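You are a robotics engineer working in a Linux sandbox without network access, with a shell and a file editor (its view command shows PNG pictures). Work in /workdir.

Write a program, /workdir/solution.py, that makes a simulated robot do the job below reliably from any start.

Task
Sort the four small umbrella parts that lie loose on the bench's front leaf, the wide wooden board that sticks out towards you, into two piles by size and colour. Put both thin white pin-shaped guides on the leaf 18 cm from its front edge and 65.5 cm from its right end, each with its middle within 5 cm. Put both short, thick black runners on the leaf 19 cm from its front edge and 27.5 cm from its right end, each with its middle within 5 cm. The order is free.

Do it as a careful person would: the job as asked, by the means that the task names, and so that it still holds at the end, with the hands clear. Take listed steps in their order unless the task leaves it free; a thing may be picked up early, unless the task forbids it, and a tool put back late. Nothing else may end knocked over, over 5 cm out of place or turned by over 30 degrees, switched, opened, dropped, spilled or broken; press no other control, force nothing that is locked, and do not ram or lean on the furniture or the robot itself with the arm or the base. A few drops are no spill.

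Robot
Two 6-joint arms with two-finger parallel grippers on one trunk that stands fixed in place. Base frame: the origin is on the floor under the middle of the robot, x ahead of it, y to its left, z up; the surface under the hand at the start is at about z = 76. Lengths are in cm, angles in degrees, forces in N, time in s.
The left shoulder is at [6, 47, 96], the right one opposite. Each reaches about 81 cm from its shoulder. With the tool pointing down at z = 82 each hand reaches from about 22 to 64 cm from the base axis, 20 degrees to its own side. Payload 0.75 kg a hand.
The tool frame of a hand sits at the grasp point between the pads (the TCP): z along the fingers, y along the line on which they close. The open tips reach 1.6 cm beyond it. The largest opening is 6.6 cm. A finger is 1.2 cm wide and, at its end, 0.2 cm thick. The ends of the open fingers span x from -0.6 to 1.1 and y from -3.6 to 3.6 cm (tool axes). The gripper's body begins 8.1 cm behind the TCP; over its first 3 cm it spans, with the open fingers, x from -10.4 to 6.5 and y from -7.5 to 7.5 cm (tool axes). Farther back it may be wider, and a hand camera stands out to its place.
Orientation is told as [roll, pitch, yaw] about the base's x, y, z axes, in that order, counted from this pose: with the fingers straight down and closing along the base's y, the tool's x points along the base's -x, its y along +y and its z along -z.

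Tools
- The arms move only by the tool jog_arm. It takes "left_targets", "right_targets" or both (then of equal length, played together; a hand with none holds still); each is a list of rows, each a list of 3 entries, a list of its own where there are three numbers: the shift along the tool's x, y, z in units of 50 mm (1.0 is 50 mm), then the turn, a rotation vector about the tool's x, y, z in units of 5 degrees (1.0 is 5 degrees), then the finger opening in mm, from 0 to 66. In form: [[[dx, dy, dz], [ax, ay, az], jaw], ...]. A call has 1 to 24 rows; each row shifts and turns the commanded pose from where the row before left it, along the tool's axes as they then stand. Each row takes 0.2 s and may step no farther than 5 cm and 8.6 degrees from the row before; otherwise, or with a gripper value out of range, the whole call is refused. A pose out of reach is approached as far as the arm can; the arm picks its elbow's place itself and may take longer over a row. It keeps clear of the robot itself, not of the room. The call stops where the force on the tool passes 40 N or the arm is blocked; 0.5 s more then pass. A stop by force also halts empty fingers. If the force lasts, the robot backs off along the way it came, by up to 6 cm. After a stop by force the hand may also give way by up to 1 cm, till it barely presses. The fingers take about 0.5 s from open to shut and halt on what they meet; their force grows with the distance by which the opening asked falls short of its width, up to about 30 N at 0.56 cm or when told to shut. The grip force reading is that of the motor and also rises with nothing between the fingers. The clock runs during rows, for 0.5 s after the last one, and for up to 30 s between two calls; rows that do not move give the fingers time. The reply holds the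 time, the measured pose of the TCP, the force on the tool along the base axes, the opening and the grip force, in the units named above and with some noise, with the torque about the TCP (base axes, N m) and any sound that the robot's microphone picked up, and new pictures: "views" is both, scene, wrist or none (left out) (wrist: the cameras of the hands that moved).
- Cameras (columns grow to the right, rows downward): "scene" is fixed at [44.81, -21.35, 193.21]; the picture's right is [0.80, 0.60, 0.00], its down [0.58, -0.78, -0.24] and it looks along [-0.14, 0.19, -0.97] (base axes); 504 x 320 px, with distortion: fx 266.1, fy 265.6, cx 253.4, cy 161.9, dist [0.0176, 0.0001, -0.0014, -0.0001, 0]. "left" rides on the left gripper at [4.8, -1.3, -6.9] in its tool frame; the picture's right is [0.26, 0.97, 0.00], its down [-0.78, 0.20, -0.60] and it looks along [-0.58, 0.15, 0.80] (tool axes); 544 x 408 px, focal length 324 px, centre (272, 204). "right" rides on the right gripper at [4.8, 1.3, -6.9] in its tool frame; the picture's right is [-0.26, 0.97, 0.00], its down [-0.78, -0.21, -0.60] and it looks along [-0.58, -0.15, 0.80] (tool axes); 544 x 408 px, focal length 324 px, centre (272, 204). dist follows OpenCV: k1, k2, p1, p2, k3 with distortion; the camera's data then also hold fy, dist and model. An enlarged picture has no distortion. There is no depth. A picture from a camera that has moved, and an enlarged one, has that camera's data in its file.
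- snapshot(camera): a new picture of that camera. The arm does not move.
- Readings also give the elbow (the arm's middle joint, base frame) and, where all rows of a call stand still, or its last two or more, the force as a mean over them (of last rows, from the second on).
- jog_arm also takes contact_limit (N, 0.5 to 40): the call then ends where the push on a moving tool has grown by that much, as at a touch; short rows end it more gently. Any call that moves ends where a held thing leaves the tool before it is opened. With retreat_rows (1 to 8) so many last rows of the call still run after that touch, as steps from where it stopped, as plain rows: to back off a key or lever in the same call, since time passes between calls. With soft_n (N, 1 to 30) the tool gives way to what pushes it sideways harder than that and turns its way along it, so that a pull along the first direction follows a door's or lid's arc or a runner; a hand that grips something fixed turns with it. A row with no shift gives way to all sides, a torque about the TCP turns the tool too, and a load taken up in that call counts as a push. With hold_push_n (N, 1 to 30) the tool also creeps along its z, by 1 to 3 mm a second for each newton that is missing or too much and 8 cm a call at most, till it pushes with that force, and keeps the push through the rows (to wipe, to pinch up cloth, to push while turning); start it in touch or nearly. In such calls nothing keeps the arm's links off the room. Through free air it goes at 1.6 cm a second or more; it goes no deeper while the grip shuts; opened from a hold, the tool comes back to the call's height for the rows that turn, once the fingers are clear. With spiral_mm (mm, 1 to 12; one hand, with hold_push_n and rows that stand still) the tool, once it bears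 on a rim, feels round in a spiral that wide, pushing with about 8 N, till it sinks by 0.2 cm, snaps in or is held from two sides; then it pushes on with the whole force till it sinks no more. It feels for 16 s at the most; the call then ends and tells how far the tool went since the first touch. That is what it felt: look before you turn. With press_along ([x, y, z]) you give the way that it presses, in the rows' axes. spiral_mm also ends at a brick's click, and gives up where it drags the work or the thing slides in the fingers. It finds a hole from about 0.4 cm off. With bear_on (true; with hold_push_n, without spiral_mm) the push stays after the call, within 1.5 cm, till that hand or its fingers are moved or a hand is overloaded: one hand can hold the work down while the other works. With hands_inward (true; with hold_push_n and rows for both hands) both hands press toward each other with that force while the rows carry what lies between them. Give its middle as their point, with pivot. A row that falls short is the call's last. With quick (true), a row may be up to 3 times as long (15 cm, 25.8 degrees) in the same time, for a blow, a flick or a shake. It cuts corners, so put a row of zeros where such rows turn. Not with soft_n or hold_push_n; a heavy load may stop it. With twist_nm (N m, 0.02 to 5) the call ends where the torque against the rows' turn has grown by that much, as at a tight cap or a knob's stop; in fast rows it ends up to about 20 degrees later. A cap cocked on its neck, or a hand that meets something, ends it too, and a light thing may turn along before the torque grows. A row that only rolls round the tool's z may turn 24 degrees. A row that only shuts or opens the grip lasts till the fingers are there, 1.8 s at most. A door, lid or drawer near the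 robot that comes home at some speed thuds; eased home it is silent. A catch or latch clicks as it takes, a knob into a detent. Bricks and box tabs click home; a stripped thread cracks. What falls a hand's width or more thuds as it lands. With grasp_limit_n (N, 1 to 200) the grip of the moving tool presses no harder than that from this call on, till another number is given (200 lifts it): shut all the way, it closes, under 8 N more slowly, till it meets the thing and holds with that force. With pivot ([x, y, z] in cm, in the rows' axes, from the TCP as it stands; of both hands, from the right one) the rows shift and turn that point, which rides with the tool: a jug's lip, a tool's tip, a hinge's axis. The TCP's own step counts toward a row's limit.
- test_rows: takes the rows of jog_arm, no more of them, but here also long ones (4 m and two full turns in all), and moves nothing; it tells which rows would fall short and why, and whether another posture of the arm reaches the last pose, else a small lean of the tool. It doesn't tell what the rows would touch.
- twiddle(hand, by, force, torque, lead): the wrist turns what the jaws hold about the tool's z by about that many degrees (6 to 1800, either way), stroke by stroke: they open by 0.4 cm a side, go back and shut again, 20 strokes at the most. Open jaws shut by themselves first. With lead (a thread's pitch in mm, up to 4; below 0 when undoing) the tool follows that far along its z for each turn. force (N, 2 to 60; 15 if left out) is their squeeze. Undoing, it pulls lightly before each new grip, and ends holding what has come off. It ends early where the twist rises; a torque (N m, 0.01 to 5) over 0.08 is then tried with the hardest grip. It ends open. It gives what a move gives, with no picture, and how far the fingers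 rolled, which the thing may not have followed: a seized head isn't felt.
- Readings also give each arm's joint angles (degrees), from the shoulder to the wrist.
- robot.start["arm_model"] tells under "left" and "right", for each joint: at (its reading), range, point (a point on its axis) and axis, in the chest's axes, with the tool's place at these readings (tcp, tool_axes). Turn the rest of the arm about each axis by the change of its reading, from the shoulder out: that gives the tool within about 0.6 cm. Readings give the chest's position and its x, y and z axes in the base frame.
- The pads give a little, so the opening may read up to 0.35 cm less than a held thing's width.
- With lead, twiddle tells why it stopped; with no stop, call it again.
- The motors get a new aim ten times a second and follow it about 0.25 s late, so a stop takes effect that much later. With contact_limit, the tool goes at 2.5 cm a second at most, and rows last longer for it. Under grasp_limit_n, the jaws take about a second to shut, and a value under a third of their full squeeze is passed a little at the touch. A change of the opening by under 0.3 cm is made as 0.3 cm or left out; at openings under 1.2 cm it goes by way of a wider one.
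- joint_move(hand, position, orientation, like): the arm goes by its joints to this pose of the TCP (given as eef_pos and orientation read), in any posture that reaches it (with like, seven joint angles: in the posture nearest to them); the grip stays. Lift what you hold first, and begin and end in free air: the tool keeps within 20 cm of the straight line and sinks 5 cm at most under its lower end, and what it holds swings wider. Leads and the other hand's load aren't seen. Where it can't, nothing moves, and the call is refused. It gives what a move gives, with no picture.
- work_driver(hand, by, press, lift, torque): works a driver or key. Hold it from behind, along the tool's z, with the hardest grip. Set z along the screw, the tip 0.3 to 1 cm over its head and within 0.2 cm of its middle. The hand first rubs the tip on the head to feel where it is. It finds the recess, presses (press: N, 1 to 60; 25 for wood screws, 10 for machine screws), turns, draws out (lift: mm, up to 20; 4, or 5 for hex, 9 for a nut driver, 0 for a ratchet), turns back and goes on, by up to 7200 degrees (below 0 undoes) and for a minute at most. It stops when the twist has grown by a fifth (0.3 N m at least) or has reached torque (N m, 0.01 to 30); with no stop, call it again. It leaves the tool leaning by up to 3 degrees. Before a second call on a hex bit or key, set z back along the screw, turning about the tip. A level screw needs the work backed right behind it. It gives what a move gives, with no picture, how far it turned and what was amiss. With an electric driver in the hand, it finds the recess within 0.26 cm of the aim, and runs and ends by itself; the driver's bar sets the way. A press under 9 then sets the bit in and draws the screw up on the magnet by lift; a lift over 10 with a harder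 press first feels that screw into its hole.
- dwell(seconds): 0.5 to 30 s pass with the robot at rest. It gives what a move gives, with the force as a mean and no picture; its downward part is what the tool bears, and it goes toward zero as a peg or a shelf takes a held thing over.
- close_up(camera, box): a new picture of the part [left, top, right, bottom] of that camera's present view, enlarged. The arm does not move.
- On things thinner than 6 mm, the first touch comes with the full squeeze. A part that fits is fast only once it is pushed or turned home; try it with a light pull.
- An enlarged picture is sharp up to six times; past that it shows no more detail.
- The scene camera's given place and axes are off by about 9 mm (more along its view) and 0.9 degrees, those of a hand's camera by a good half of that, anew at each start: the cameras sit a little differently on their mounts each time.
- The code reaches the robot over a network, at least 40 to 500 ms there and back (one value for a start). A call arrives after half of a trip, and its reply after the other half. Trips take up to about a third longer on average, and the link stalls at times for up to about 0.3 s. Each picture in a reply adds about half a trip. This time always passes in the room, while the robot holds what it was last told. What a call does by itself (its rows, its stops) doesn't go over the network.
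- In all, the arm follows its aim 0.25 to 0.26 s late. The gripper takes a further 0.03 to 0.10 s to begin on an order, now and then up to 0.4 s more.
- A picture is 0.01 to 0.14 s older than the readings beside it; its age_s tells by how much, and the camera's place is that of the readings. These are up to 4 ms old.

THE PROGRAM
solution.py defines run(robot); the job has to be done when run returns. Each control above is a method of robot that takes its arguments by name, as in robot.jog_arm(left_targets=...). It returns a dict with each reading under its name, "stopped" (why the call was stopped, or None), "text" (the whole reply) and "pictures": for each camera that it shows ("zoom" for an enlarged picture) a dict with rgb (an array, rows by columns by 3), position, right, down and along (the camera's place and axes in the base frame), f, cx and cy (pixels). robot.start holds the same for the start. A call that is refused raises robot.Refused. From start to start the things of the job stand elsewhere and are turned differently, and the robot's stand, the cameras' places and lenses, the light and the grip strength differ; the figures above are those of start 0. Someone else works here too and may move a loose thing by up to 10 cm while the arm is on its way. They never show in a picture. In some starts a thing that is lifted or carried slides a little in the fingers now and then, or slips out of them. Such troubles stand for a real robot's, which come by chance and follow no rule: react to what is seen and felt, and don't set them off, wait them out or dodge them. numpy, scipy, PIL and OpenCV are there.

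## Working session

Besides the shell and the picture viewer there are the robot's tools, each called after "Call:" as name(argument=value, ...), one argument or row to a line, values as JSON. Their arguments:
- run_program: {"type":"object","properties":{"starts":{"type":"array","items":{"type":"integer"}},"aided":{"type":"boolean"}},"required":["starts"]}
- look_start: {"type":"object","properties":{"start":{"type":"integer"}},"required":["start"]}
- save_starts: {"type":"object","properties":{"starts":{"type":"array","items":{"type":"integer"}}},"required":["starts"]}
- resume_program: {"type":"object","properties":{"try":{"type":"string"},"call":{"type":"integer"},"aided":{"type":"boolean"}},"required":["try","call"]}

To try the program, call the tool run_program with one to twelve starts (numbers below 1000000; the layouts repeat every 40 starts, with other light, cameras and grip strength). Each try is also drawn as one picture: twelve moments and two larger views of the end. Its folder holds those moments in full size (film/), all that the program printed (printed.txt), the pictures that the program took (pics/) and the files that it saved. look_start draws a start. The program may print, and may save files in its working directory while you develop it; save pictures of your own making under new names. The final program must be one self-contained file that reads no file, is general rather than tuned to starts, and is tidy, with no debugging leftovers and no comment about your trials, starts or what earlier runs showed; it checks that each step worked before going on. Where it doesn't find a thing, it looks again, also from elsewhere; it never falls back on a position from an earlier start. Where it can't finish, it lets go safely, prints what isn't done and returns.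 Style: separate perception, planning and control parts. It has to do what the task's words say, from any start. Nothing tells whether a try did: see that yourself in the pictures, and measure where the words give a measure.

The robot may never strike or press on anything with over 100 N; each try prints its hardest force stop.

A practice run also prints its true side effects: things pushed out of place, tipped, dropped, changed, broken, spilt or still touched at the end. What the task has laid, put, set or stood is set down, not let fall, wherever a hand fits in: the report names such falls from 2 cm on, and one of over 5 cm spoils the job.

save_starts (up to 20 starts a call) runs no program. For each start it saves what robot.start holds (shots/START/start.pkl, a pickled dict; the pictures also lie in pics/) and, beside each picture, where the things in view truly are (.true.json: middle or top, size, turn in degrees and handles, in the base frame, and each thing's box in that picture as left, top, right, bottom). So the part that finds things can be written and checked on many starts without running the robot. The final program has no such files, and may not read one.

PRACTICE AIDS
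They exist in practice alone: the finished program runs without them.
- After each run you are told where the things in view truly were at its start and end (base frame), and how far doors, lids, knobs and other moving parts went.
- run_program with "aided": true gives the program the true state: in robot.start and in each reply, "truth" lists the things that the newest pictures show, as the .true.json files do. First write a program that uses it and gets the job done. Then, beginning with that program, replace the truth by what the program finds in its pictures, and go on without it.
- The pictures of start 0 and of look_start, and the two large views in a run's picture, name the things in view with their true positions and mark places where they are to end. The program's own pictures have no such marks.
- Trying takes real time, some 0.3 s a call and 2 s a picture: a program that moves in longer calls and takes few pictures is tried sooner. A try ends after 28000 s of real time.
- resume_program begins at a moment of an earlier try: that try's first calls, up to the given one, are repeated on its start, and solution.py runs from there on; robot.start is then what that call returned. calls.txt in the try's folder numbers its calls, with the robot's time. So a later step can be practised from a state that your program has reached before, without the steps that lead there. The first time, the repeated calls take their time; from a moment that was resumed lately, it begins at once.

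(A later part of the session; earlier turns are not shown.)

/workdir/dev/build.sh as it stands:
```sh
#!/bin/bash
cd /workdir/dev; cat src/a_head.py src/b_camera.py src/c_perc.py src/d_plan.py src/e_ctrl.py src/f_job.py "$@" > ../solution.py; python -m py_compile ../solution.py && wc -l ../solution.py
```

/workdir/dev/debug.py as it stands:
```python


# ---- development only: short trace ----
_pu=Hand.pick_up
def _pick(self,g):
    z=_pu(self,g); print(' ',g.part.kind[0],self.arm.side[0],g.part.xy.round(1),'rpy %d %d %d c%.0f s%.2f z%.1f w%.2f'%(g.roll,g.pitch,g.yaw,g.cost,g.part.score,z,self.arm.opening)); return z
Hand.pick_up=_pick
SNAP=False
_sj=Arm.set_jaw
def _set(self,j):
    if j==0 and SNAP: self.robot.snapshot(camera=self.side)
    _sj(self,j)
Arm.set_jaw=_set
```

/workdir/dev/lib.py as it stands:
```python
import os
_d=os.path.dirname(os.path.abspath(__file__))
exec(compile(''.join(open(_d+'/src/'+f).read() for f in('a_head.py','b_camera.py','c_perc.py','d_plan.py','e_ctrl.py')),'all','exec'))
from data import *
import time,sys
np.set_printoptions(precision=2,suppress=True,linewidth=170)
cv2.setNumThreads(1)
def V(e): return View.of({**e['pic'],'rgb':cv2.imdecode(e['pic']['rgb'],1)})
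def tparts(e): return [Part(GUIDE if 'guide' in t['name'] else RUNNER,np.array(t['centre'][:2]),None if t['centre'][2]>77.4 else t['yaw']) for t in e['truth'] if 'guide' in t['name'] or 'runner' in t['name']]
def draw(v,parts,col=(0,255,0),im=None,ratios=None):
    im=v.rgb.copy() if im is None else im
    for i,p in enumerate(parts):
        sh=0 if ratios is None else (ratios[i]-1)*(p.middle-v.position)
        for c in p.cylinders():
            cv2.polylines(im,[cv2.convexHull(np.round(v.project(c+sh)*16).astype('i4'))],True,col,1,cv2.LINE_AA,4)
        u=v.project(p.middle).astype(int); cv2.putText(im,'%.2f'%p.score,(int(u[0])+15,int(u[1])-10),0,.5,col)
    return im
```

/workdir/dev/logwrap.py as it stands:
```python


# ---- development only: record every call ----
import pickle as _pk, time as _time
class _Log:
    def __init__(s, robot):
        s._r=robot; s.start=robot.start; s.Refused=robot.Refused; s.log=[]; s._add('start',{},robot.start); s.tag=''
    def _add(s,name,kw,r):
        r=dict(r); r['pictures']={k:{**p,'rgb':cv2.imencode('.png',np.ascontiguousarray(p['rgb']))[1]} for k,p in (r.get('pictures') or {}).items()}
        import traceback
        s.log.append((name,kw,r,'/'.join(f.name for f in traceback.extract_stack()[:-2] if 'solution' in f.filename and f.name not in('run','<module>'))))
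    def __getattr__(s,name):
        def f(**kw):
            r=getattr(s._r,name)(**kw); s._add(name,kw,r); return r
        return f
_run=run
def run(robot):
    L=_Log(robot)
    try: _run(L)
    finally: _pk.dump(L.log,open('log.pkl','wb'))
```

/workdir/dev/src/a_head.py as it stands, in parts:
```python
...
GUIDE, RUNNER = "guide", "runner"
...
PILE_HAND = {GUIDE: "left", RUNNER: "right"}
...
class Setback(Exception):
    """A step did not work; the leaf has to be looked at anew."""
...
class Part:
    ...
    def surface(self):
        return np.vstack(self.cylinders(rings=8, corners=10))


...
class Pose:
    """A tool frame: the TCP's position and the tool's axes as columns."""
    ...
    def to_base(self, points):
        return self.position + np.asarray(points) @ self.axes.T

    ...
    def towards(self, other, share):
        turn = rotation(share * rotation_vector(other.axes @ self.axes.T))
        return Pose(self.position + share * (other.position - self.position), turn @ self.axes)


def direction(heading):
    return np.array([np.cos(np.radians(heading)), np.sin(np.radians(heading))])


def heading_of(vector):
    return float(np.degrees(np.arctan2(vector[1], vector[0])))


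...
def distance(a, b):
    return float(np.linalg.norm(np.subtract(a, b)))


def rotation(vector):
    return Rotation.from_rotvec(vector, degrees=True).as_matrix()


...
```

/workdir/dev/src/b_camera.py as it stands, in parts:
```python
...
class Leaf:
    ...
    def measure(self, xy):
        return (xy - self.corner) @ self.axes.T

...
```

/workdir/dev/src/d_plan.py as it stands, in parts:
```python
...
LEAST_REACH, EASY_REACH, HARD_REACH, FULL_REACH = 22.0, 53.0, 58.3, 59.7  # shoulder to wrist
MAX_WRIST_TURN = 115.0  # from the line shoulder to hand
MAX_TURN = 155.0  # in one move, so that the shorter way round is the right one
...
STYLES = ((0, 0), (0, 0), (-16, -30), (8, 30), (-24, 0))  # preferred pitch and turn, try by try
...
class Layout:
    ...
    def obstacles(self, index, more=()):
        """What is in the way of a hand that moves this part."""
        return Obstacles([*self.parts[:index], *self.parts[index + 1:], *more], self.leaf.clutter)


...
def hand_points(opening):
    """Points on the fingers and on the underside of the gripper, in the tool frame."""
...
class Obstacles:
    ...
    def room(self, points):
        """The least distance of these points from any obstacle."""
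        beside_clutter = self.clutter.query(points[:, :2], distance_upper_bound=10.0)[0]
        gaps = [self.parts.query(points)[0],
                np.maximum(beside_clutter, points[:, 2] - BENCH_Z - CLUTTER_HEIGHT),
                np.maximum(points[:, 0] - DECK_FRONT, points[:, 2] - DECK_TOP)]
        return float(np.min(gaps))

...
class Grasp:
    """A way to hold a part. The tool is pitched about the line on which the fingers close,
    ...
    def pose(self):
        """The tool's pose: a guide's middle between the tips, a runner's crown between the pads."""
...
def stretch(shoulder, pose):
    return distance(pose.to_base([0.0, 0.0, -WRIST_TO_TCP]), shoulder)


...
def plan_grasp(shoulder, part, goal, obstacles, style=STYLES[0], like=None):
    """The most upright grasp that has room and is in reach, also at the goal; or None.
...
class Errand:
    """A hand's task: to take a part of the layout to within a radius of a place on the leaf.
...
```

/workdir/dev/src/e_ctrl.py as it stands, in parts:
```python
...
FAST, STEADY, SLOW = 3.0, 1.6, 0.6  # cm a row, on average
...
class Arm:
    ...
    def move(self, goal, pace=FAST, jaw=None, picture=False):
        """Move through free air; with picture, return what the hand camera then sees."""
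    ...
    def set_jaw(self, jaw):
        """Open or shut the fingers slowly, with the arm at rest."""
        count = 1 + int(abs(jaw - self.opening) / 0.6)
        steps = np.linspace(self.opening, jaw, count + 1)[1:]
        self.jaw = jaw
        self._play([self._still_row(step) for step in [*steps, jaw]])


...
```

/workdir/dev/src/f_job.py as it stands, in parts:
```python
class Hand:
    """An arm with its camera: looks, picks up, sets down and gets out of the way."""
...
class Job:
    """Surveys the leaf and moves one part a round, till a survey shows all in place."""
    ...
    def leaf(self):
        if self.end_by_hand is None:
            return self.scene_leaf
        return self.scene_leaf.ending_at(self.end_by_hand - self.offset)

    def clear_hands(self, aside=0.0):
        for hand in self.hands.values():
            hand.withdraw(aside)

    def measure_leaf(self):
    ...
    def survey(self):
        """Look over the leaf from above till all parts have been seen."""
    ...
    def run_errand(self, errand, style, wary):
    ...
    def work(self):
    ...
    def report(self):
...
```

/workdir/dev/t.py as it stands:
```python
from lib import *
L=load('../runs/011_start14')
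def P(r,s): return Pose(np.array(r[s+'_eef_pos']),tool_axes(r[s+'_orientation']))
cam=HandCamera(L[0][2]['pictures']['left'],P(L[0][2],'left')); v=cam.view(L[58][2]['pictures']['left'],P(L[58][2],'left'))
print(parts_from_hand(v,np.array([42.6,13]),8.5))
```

View /workdir/runs/012_start59/film.png

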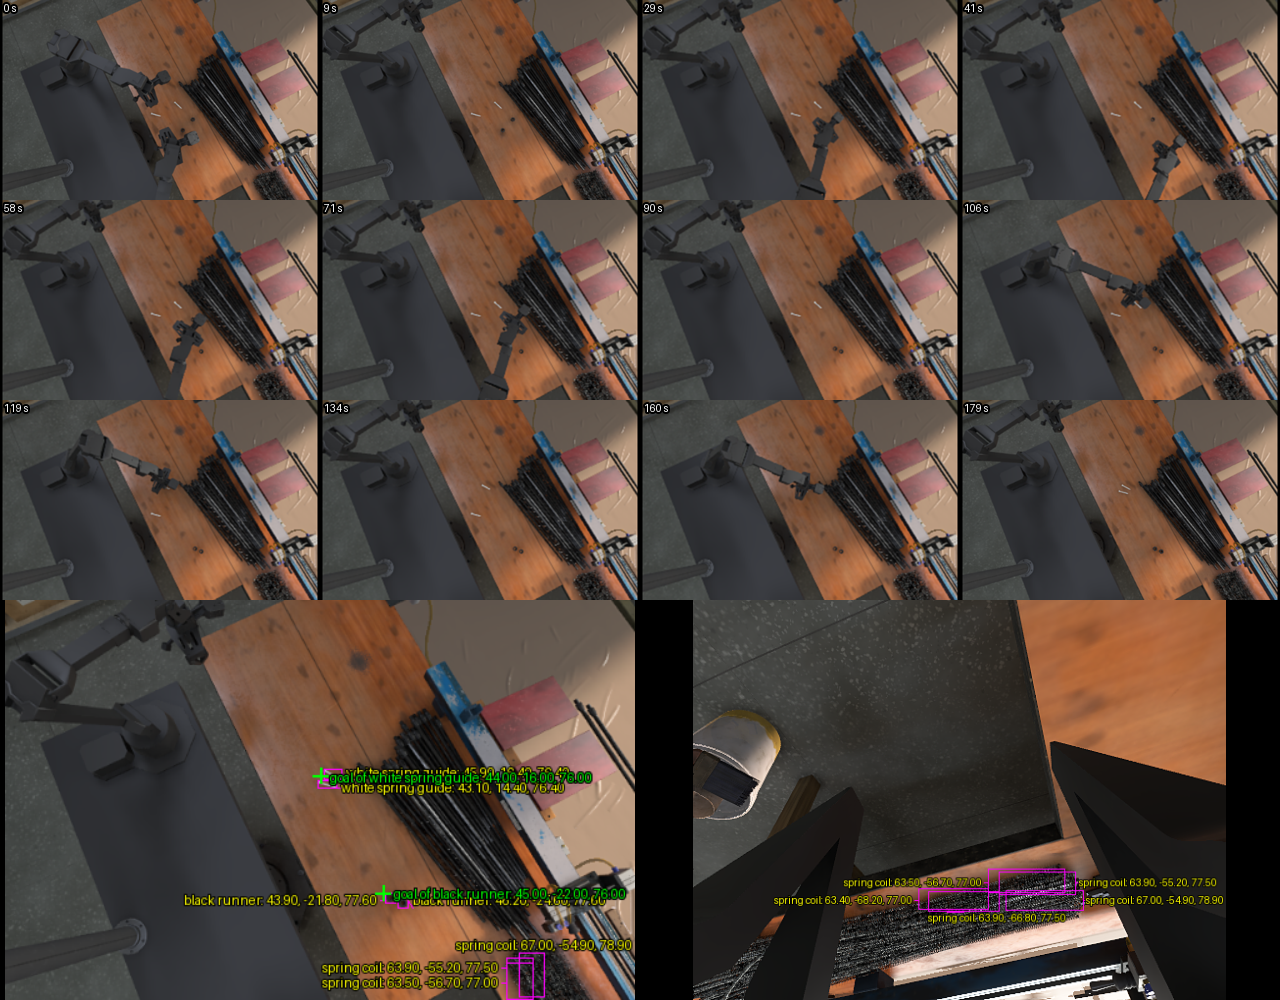

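```bash
cd /workdir/dev; cat > scramble.py <<'EOF'


# ---- development only: put parts in awkward places first ----
TOPPLE=__TOPPLE__; COUNT=__COUNT__
def _scramble(job):
    global plan_release
    rng=np.random.default_rng(int(abs(job.hands['left'].arm.pose.position[0])*1000))
    job.measure_leaf()
    real=plan_release
    def rnd(shoulder,grasp,middle,errand,obstacles):
        outward=heading_of(middle-shoulder[:2])
        for _ in range(200):
            yaw=grasp.yaw+rng.uniform(-100,100)
            if abs(yaw-outward)>MAX_WRIST_TURN or abs(yaw)>MAX_TURN: continue
            part=grasp.part
            if not part.stands: part=replace(part,heading=yaw+180.0*round((part.heading-grasp.yaw)/180))
            r=Grasp(replace(part,xy=middle),0.0,grasp.pitch,yaw); p=r.pose()
            if any(stretch(shoulder,grasp.pose().towards(p,s))>HARD_REACH-1 for s in(.3,.6,1)): continue
            if obstacles.room(np.vstack([p.to_base(hand_points(r.opening)),r.part.surface()]))<0.5: continue
            return r
    plan_release=rnd
    done=[]
    for k in range(COUNT):
        job.clear_hands(); job.layout=job.survey(); job.hints=[p.xy for p in job.layout.parts]
        cand=[i for i,p in enumerate(job.layout.parts) if all(distance(p.xy,d)>3 for d in done) and (not TOPPLE or p.kind==RUNNER and p.stands)]
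        if not cand: break
        for _ in range(100):
            i=rng.choice(cand); p=job.layout.parts[i]
            away=heading_of(p.xy-job.shoulders[PILE_HAND[p.kind]][:2])
            t=p.xy+rng.uniform(7,10)*direction(away+rng.normal()*50)
            m=job.leaf.measure(t)
            if not(3<m[0]<29) or job.layout.obstacles(i).room(np.array([[*t,76.3]]))<2.5: continue
            side=min(job.shoulders,key=lambda s:distance(job.shoulders[s][:2],t)+distance(job.shoulders[s][:2],p.xy))
            g=plan_grasp(job.shoulders[side],p,t,job.layout.obstacles(i))
            if g is None or g.cost>45: continue
            if rnd(job.shoulders[side],g,t,None,job.layout.obstacles(i)) is None: continue
            break
        else: continue
        sd=Hand.set_down
        if TOPPLE:
            def topple(self,pose,height):
                tip=rotation(pose.axes[:,1]*(-50 if self.grasp.pitch>-6 else 50))
                self.arm.move(Pose(pose.position+[0,0,1.0],tip@pose.axes),STEADY)
                self.arm.set_jaw(5.0); self.grasp=None
                raise Setback('toppled')
            Hand.set_down=topple
        try: job.run_errand(Errand(side,i,tuple(m)),STYLES[0],False)
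        except Setback as e: print('  scramble:',e)
        Hand.set_down=sd
        done.append(t)
    plan_release=real
    job.clear_hands(); L=job.survey()
    print('SCRAMBLED',[(p.kind[0],p.xy.round(1).tolist(),p.heading and round(p.heading),round(p.score,2)) for p in L.parts])
    job.layout=None; job.offset=np.zeros(2); job.offset_known=False; job.hints=[]
def run(robot):
    job=Job(robot); _scramble(job); job.work(); job.report()
EOF
sed 's/__TOPPLE__/True/;s/__COUNT__/2/' scramble.py > t.py; ./build.sh debug.py t.py logwrap.py
```

```text
1508 ../solution.py
```

Call:
run_program(
  starts=[47,48,49,50],
)

```text
start 47: the program ran to its end; ended at 273 s after 110 calls; force stops 0; side effects: none; picture: runs/013_start47/film.png
truly, at the start (base frame, cm): white spring guide middle [46.8, 2.8, 76.4], turned 62.0 degrees; bench front leaf top [40.0, 13.0, 76.0], turned -90.0 degrees; black runner middle [49.2, -4.9, 77.6], turned -5.0 degrees; white spring guide middle [42.3, 5.1, 76.4], turned 67.0 degrees; black runner middle [41.6, -7.7, 77.6], turned 71.0 degrees; umbrella shaft middle [58.9, -11.5, 76.7], turned -80.0 degrees; umbrella shaft middle [61.1, -15.0, 77.8], turned -78.0 degrees; umbrella shaft middle [61.4, -15.0, 76.7], turned -81.0 degrees; umbrella shaft middle [62.9, -16.2, 77.9], turned -80.0 degrees; umbrella shaft middle [64.7, -15.0, 78.7], turned -81.0 degrees; umbrella shaft middle [64.3, -15.8, 77.5], turned -80.0 degrees; umbrella shaft middle [63.8, -18.7, 76.7], turned -80.0 degrees; umbrella shaft middle [66.7, -15.2, 79.1], turned -80.0 degrees; umbrella shaft middle [65.4, -16.4, 76.7], turned -80.0 degrees; umbrella shaft middle [66.4, -20.1, 77.9], turned -81.0 degrees; umbrella shaft middle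 [67.2, -16.7, 77.8], turned -81.0 degrees
truly, at the end (base frame, cm): white spring guide middle [42.4, 13.9, 76.4], turned 138.0 degrees; bench front leaf top [40.0, 13.0, 76.0], turned -90.0 degrees; black runner middle [45.5, -21.3, 77.6], turned 70.0 degrees; white spring guide middle [45.0, 16.8, 76.4], turned 142.0 degrees; black runner middle [44.7, -24.5, 77.6], turned 52.0 degrees; spring coil middle [63.5, -56.7, 77.0], slid to -0.0 (shut 0.0, open -5.5); spring coil middle [63.9, -55.2, 77.5], slid to -0.0 (shut 0.0, open -5.5); spring coil middle [63.9, -66.8, 77.5], slid to -0.0 (shut 0.0, open -5.5); spring coil middle [63.4, -68.2, 77.0], slid to -0.0 (shut 0.0, open -5.5); spring coil middle [67.0, -54.9, 78.9], slid to 0.0 (shut 0.0, open -5.5)
truly, parts that move: spring coil slides from 0 (shut) to -55 (open) mm: -0 at the start, -0 to -0 on the way, 0 at the end
  r r [49.1 -5.1] rpy 0 -32 24 c42 s1.00 z0.1 w1.98
  scramble: a pose is out of reach
  r r [41.7 -7.8] rpy 0 -24 27 c24 s1.00 z0.0 w2.00
  scramble: a pose is out of reach
SCRAMBLED [('g', [41.9, 5.1], 248, 0.9), ('g', [46.4, 2.9], 243, 0.89), ('r', [50.0, -2.3], None, 0.97), ('r', [50.3, 2.4], None, 0.97)]
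  r r [50.1 -2.6] rpy 0 -24 45 c25 s1.00 z0.3 w1.97
  r r [50.4  2.1] rpy 0 -32 47 c43 s1.00 z0.3 w2.00
  g l [42.3  4.9] rpy 0 -4 -110 c12 s0.89 z0.2 w0.40
  g l [46.8  2.5] rpy 8 -12 -115 c39 s0.86 z0.4 w0.38
Done: a guide is 1.2 cm from its place.
Done: a guide is 2.7 cm from its place.
Done: a runner is 2.2 cm from its place.
Done: a runner is 1.0 cm from its place.

start 48: the program ran to its end; ended at 262 s after 108 calls; force stops 0; side effects: none; picture: runs/013_start48/film.png
truly, at the start (base frame, cm): white spring guide middle [39.2, 7.1, 76.4], turned -3.0 degrees; bench front leaf top [35.0, 18.0, 76.0], turned -90.0 degrees; black runner middle [43.6, 0.2, 77.6], turned -9.0 degrees; white spring guide middle [32.3, 9.1, 76.4], turned 97.0 degrees; black runner middle [39.1, -3.3, 77.6], turned -37.0 degrees; umbrella shaft middle [56.1, -10.0, 77.8], turned -78.0 degrees; umbrella shaft middle [53.9, -6.5, 76.7], turned -80.0 degrees; umbrella shaft middle [58.0, -11.2, 77.9], turned -80.0 degrees; umbrella shaft middle [56.4, -10.0, 76.7], turned -81.0 degrees; umbrella shaft middle [59.7, -10.0, 78.7], turned -81.0 degrees; umbrella shaft middle [59.3, -10.8, 77.5], turned -80.0 degrees; umbrella shaft middle [58.8, -13.7, 76.7], turned -80.0 degrees; umbrella shaft middle [61.7, -10.2, 79.1], turned -80.0 degrees; umbrella shaft middle [61.4, -15.1, 77.9], turned -81.0 degrees; umbrella shaft middle [60.4, -11.3, 76.7], turned -80.0 degrees; umbrella shaft middle [62.2, -11.6, 77.8], turned -81.0 degrees
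truly, at the end (base frame, cm): white spring guide middle [37.0, 19.8, 76.4], turned -48.0 degrees; bench front leaf top [35.0, 18.0, 76.0], turned -90.0 degrees; black runner middle [42.0, -16.6, 77.1], turned 149.0 degrees; white spring guide middle [39.7, 21.4, 76.4], turned 128.0 degrees; black runner middle [39.3, -19.5, 77.6], turned 3.0 degrees; spring coil middle [58.5, -51.7, 77.0], slid to -0.0 (shut 0.0, open -5.5); spring coil middle [58.9, -61.8, 77.5], slid to -0.0 (shut 0.0, open -5.5); spring coil middle [58.9, -50.2, 77.5], slid to -0.0 (shut 0.0, open -5.5); spring coil middle [58.5, -63.2, 77.0], slid to -0.0 (shut 0.0, open -5.5); spring coil middle [62.0, -61.5, 78.8], slid to 0.0 (shut 0.0, open -5.5); spring coil middle [62.0, -49.9, 78.9], slid to 0.0 (shut 0.0, open -5.5); spring coil middle [63.2, -50.1, 78.9], slid to 0.0 (shut 0.0, open -5.5); spring coil middle [58.6, -73.5, 77.5], slid to -0.0 (shut 0.0, open -5.5); spring coil middle [63.6, -61.7, 79.1], slid to 0.0 (shut 0.0, open -5.5); spring coil middle [58.0, -74.9, 77.0], slid to -0.0 (shut 0.0, open -5.5); spring coil middle [65.1, -51.7, 78.8], slid to 0.0 (shut 0.0, open -5.5)
truly, parts that move: spring coil slides from 0 (shut) to -55 (open) mm: -0 at the start, -0 to -0 on the way, 0 at the end
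  r r [39.  -3.4] rpy 0 -16 32 c14 s0.93 z0.1 w1.98
  scramble: a pose is out of reach
  r l [43.7 -0. ] rpy 0 -16 -41 c17 s0.90 z0.4 w1.95
  scramble: toppled
SCRAMBLED [('g', [40.1, 8.7], 179, 0.89), ('g', [33.2, 10.7], 278, 0.85), ('r', [49.2, -2.4], None, 0.91), ('r', [46.4, 11.5], 47, 0.77)]
  r r [47.9 -4.3] rpy 0 -16 35 c15 s0.93 z0.1 w1.98
  r r [45.2  9.5] rpy 0 -40 47 c65 s0.77 z0.2 w1.98
  g l [32.5  8.3] rpy 0 0 -85 c3 s0.73 z0.2 w0.36
  g l [39.3  6.9] rpy 0 0 -6 c1 s0.93 z0.2 w0.36
Done: a guide is 2.0 cm from its place.
Done: a guide is 1.3 cm from its place.
Done: a runner is 2.3 cm from its place.
Done: a runner is 2.1 cm from its place.

start 49: the program ran to its end; ended at 264 s after 109 calls; force stops 0; side effects: none; picture: runs/013_start49/film.png
truly, at the start (base frame, cm): white spring guide middle [36.7, 4.0, 76.4], turned -89.0 degrees; bench front leaf top [40.0, 13.0, 76.0], turned -90.0 degrees; black runner middle [41.8, -10.9, 77.6], turned -98.0 degrees; white spring guide middle [28.4, 2.9, 76.4], turned 99.0 degrees; black runner middle [33.7, -8.6, 77.6], turned -91.0 degrees; umbrella shaft middle [58.9, -11.5, 76.7], turned -80.0 degrees; umbrella shaft middle [61.1, -15.0, 77.8], turned -78.0 degrees; umbrella shaft middle [61.4, -15.0, 76.7], turned -81.0 degrees; umbrella shaft middle [64.7, -15.0, 78.7], turned -81.0 degrees; umbrella shaft middle [62.9, -16.2, 77.9], turned -80.0 degrees; umbrella shaft middle [64.3, -15.8, 77.5], turned -80.0 degrees; umbrella shaft middle [66.7, -15.2, 79.1], turned -80.0 degrees; umbrella shaft middle [65.4, -16.4, 76.7], turned -80.0 degrees; umbrella shaft middle [71.0, -9.8, 77.7], turned -82.0 degrees; umbrella shaft middle [70.1, -12.9, 78.9], turned -81.0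 degrees; umbrella shaft middle [70.0, -12.5, 77.7], turned -81.0 degrees
truly, at the end (base frame, cm): white spring guide middle [45.6, 16.0, 76.4], turned -60.0 degrees; bench front leaf top [40.0, 13.0, 76.0], turned -90.0 degrees; black runner middle [43.2, -23.8, 77.0], turned -57.0 degrees; white spring guide middle [42.8, 14.8, 76.4], turned 114.0 degrees; black runner middle [47.6, -21.9, 77.0], turned -64.0 degrees; spring coil middle [63.5, -56.7, 77.0], slid to -0.0 (shut 0.0, open -5.5); spring coil middle [63.9, -55.2, 77.5], slid to -0.0 (shut 0.0, open -5.5); spring coil middle [63.9, -66.8, 77.5], slid to -0.0 (shut 0.0, open -5.5); spring coil middle [63.4, -68.2, 77.0], slid to -0.0 (shut 0.0, open -5.5); spring coil middle [67.0, -54.9, 78.9], slid to 0.0 (shut 0.0, open -5.5)
truly, parts that move: spring coil slides from 0 (shut) to -55 (open) mm: -0 at the start, -0 to -0 on the way, 0 at the end
  r r [ 41.8 -11. ] rpy 0 0 25 c1 s0.96 z-0.1 w2.00
  scramble: toppled
  r r [33.7 -8.7] rpy 0 -4 34 c3 s0.99 z-0.3 w2.00
  scramble: toppled
SCRAMBLED [('g', [37.5, 6.6], 90, 0.95), ('g', [29.0, 5.6], 278, 0.9), ('r', [51.7, -15.7], 276, 0.87), ('r', [36.4, 1.7], 255, 0.79)]
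  r r [ 50.8 -18.1] rpy 0 0 96 c5 s0.91 z-0.2 w2.00
  r r [35.5 -0.9] rpy 0 -4 74 c4 s0.88 z-0.3 w1.98
  g l [36.8  4.1] rpy 0 0 -87 c4 s0.90 z0.0 w0.40
  g l [28.5  3. ] rpy 0 0 -78 c2 s0.89 z0.0 w0.40
Done: a guide is 1.9 cm from its place.
Done: a guide is 1.2 cm from its place.
Done: a runner is 2.7 cm from its place.
Done: a runner is 2.2 cm from its place.

start 50: the program ran to its end; ended at 354 s after 129 calls; force stops 0; side effects: none; picture: runs/013_start50/film.png
truly, at the start (base frame, cm): white spring guide middle [47.0, 8.2, 76.4], turned -97.0 degrees; bench front leaf top [45.0, 18.0, 76.0], turned -90.0 degrees; black runner middle [54.8, -0.8, 77.6], turned -143.0 degrees; white spring guide middle [38.0, 7.8, 76.4], turned 138.0 degrees; black runner middle [35.7, 2.0, 77.6], turned -173.0 degrees; umbrella shaft middle [63.9, -6.5, 76.7], turned -80.0 degrees; umbrella shaft middle [66.1, -10.0, 77.8], turned -78.0 degrees; umbrella shaft middle [66.4, -10.0, 76.7], turned -81.0 degrees; umbrella shaft middle [67.9, -11.2, 77.9], turned -80.0 degrees; umbrella shaft middle [69.7, -10.0, 78.7], turned -81.0 degrees; umbrella shaft middle [68.8, -13.8, 76.7], turned -80.0 degrees; umbrella shaft middle [69.3, -10.8, 77.5], turned -80.0 degrees
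truly, at the end (base frame, cm): white spring guide middle [49.5, 20.8, 76.4], turned -38.0 degrees; bench front leaf top [45.0, 18.0, 76.0], turned -90.0 degrees; black runner middle [48.6, -20.2, 77.6], turned -178.0 degrees; white spring guide middle [48.1, 17.9, 76.4], turned 138.0 degrees; black runner middle [51.0, -17.1, 77.0], turned 128.0 degrees
  r l [35.6  1.8] rpy 0 -4 -36 c2 s0.98 z-0.1 w1.98
  scramble: toppled
  r r [53.9 -0.6] rpy 0 -36 44 c46 s0.99 z0.2 w1.98
  scramble: a pose is out of reach
SCRAMBLED [('g', [37.7, 6.4], 318, 0.9), ('g', [46.8, 6.8], 83, 0.88), ('r', [54.8, -10.4], None, 0.94), ('r', [41.1, 7.5], 474, 0.88)]
  r r [54.6 -8.7] rpy 0 -20 28 c23 s0.99 z0.3 w1.98
  r l [41.4  8.5] rpy -4 -8 -62 c48 s0.81 z0.2 w1.98
  r r [40.  -0.6] rpy -4 -8 115 c22 s0.84 z-0.3 w1.98
  g l [46.9  7.9] rpy 0 -12 -94 c13 s0.88 z0.3 w0.38
  g l [38.1  7.6] rpy 0 0 -38 c1 s0.85 z0.2 w0.38
Done: a guide is 1.5 cm from its place.
Done: a guide is 1.8 cm from its place.
Done: a runner is 2.5 cm from its place.
Done: a runner is 1.5 cm from its place.
```

```bash
cd /workdir/dev; sed 's/__TOPPLE__/False/;s/__COUNT__/4/' scramble.py > t.py; ./build.sh debug.py t.py logwrap.py
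```

```text
1508 ../solution.py
```

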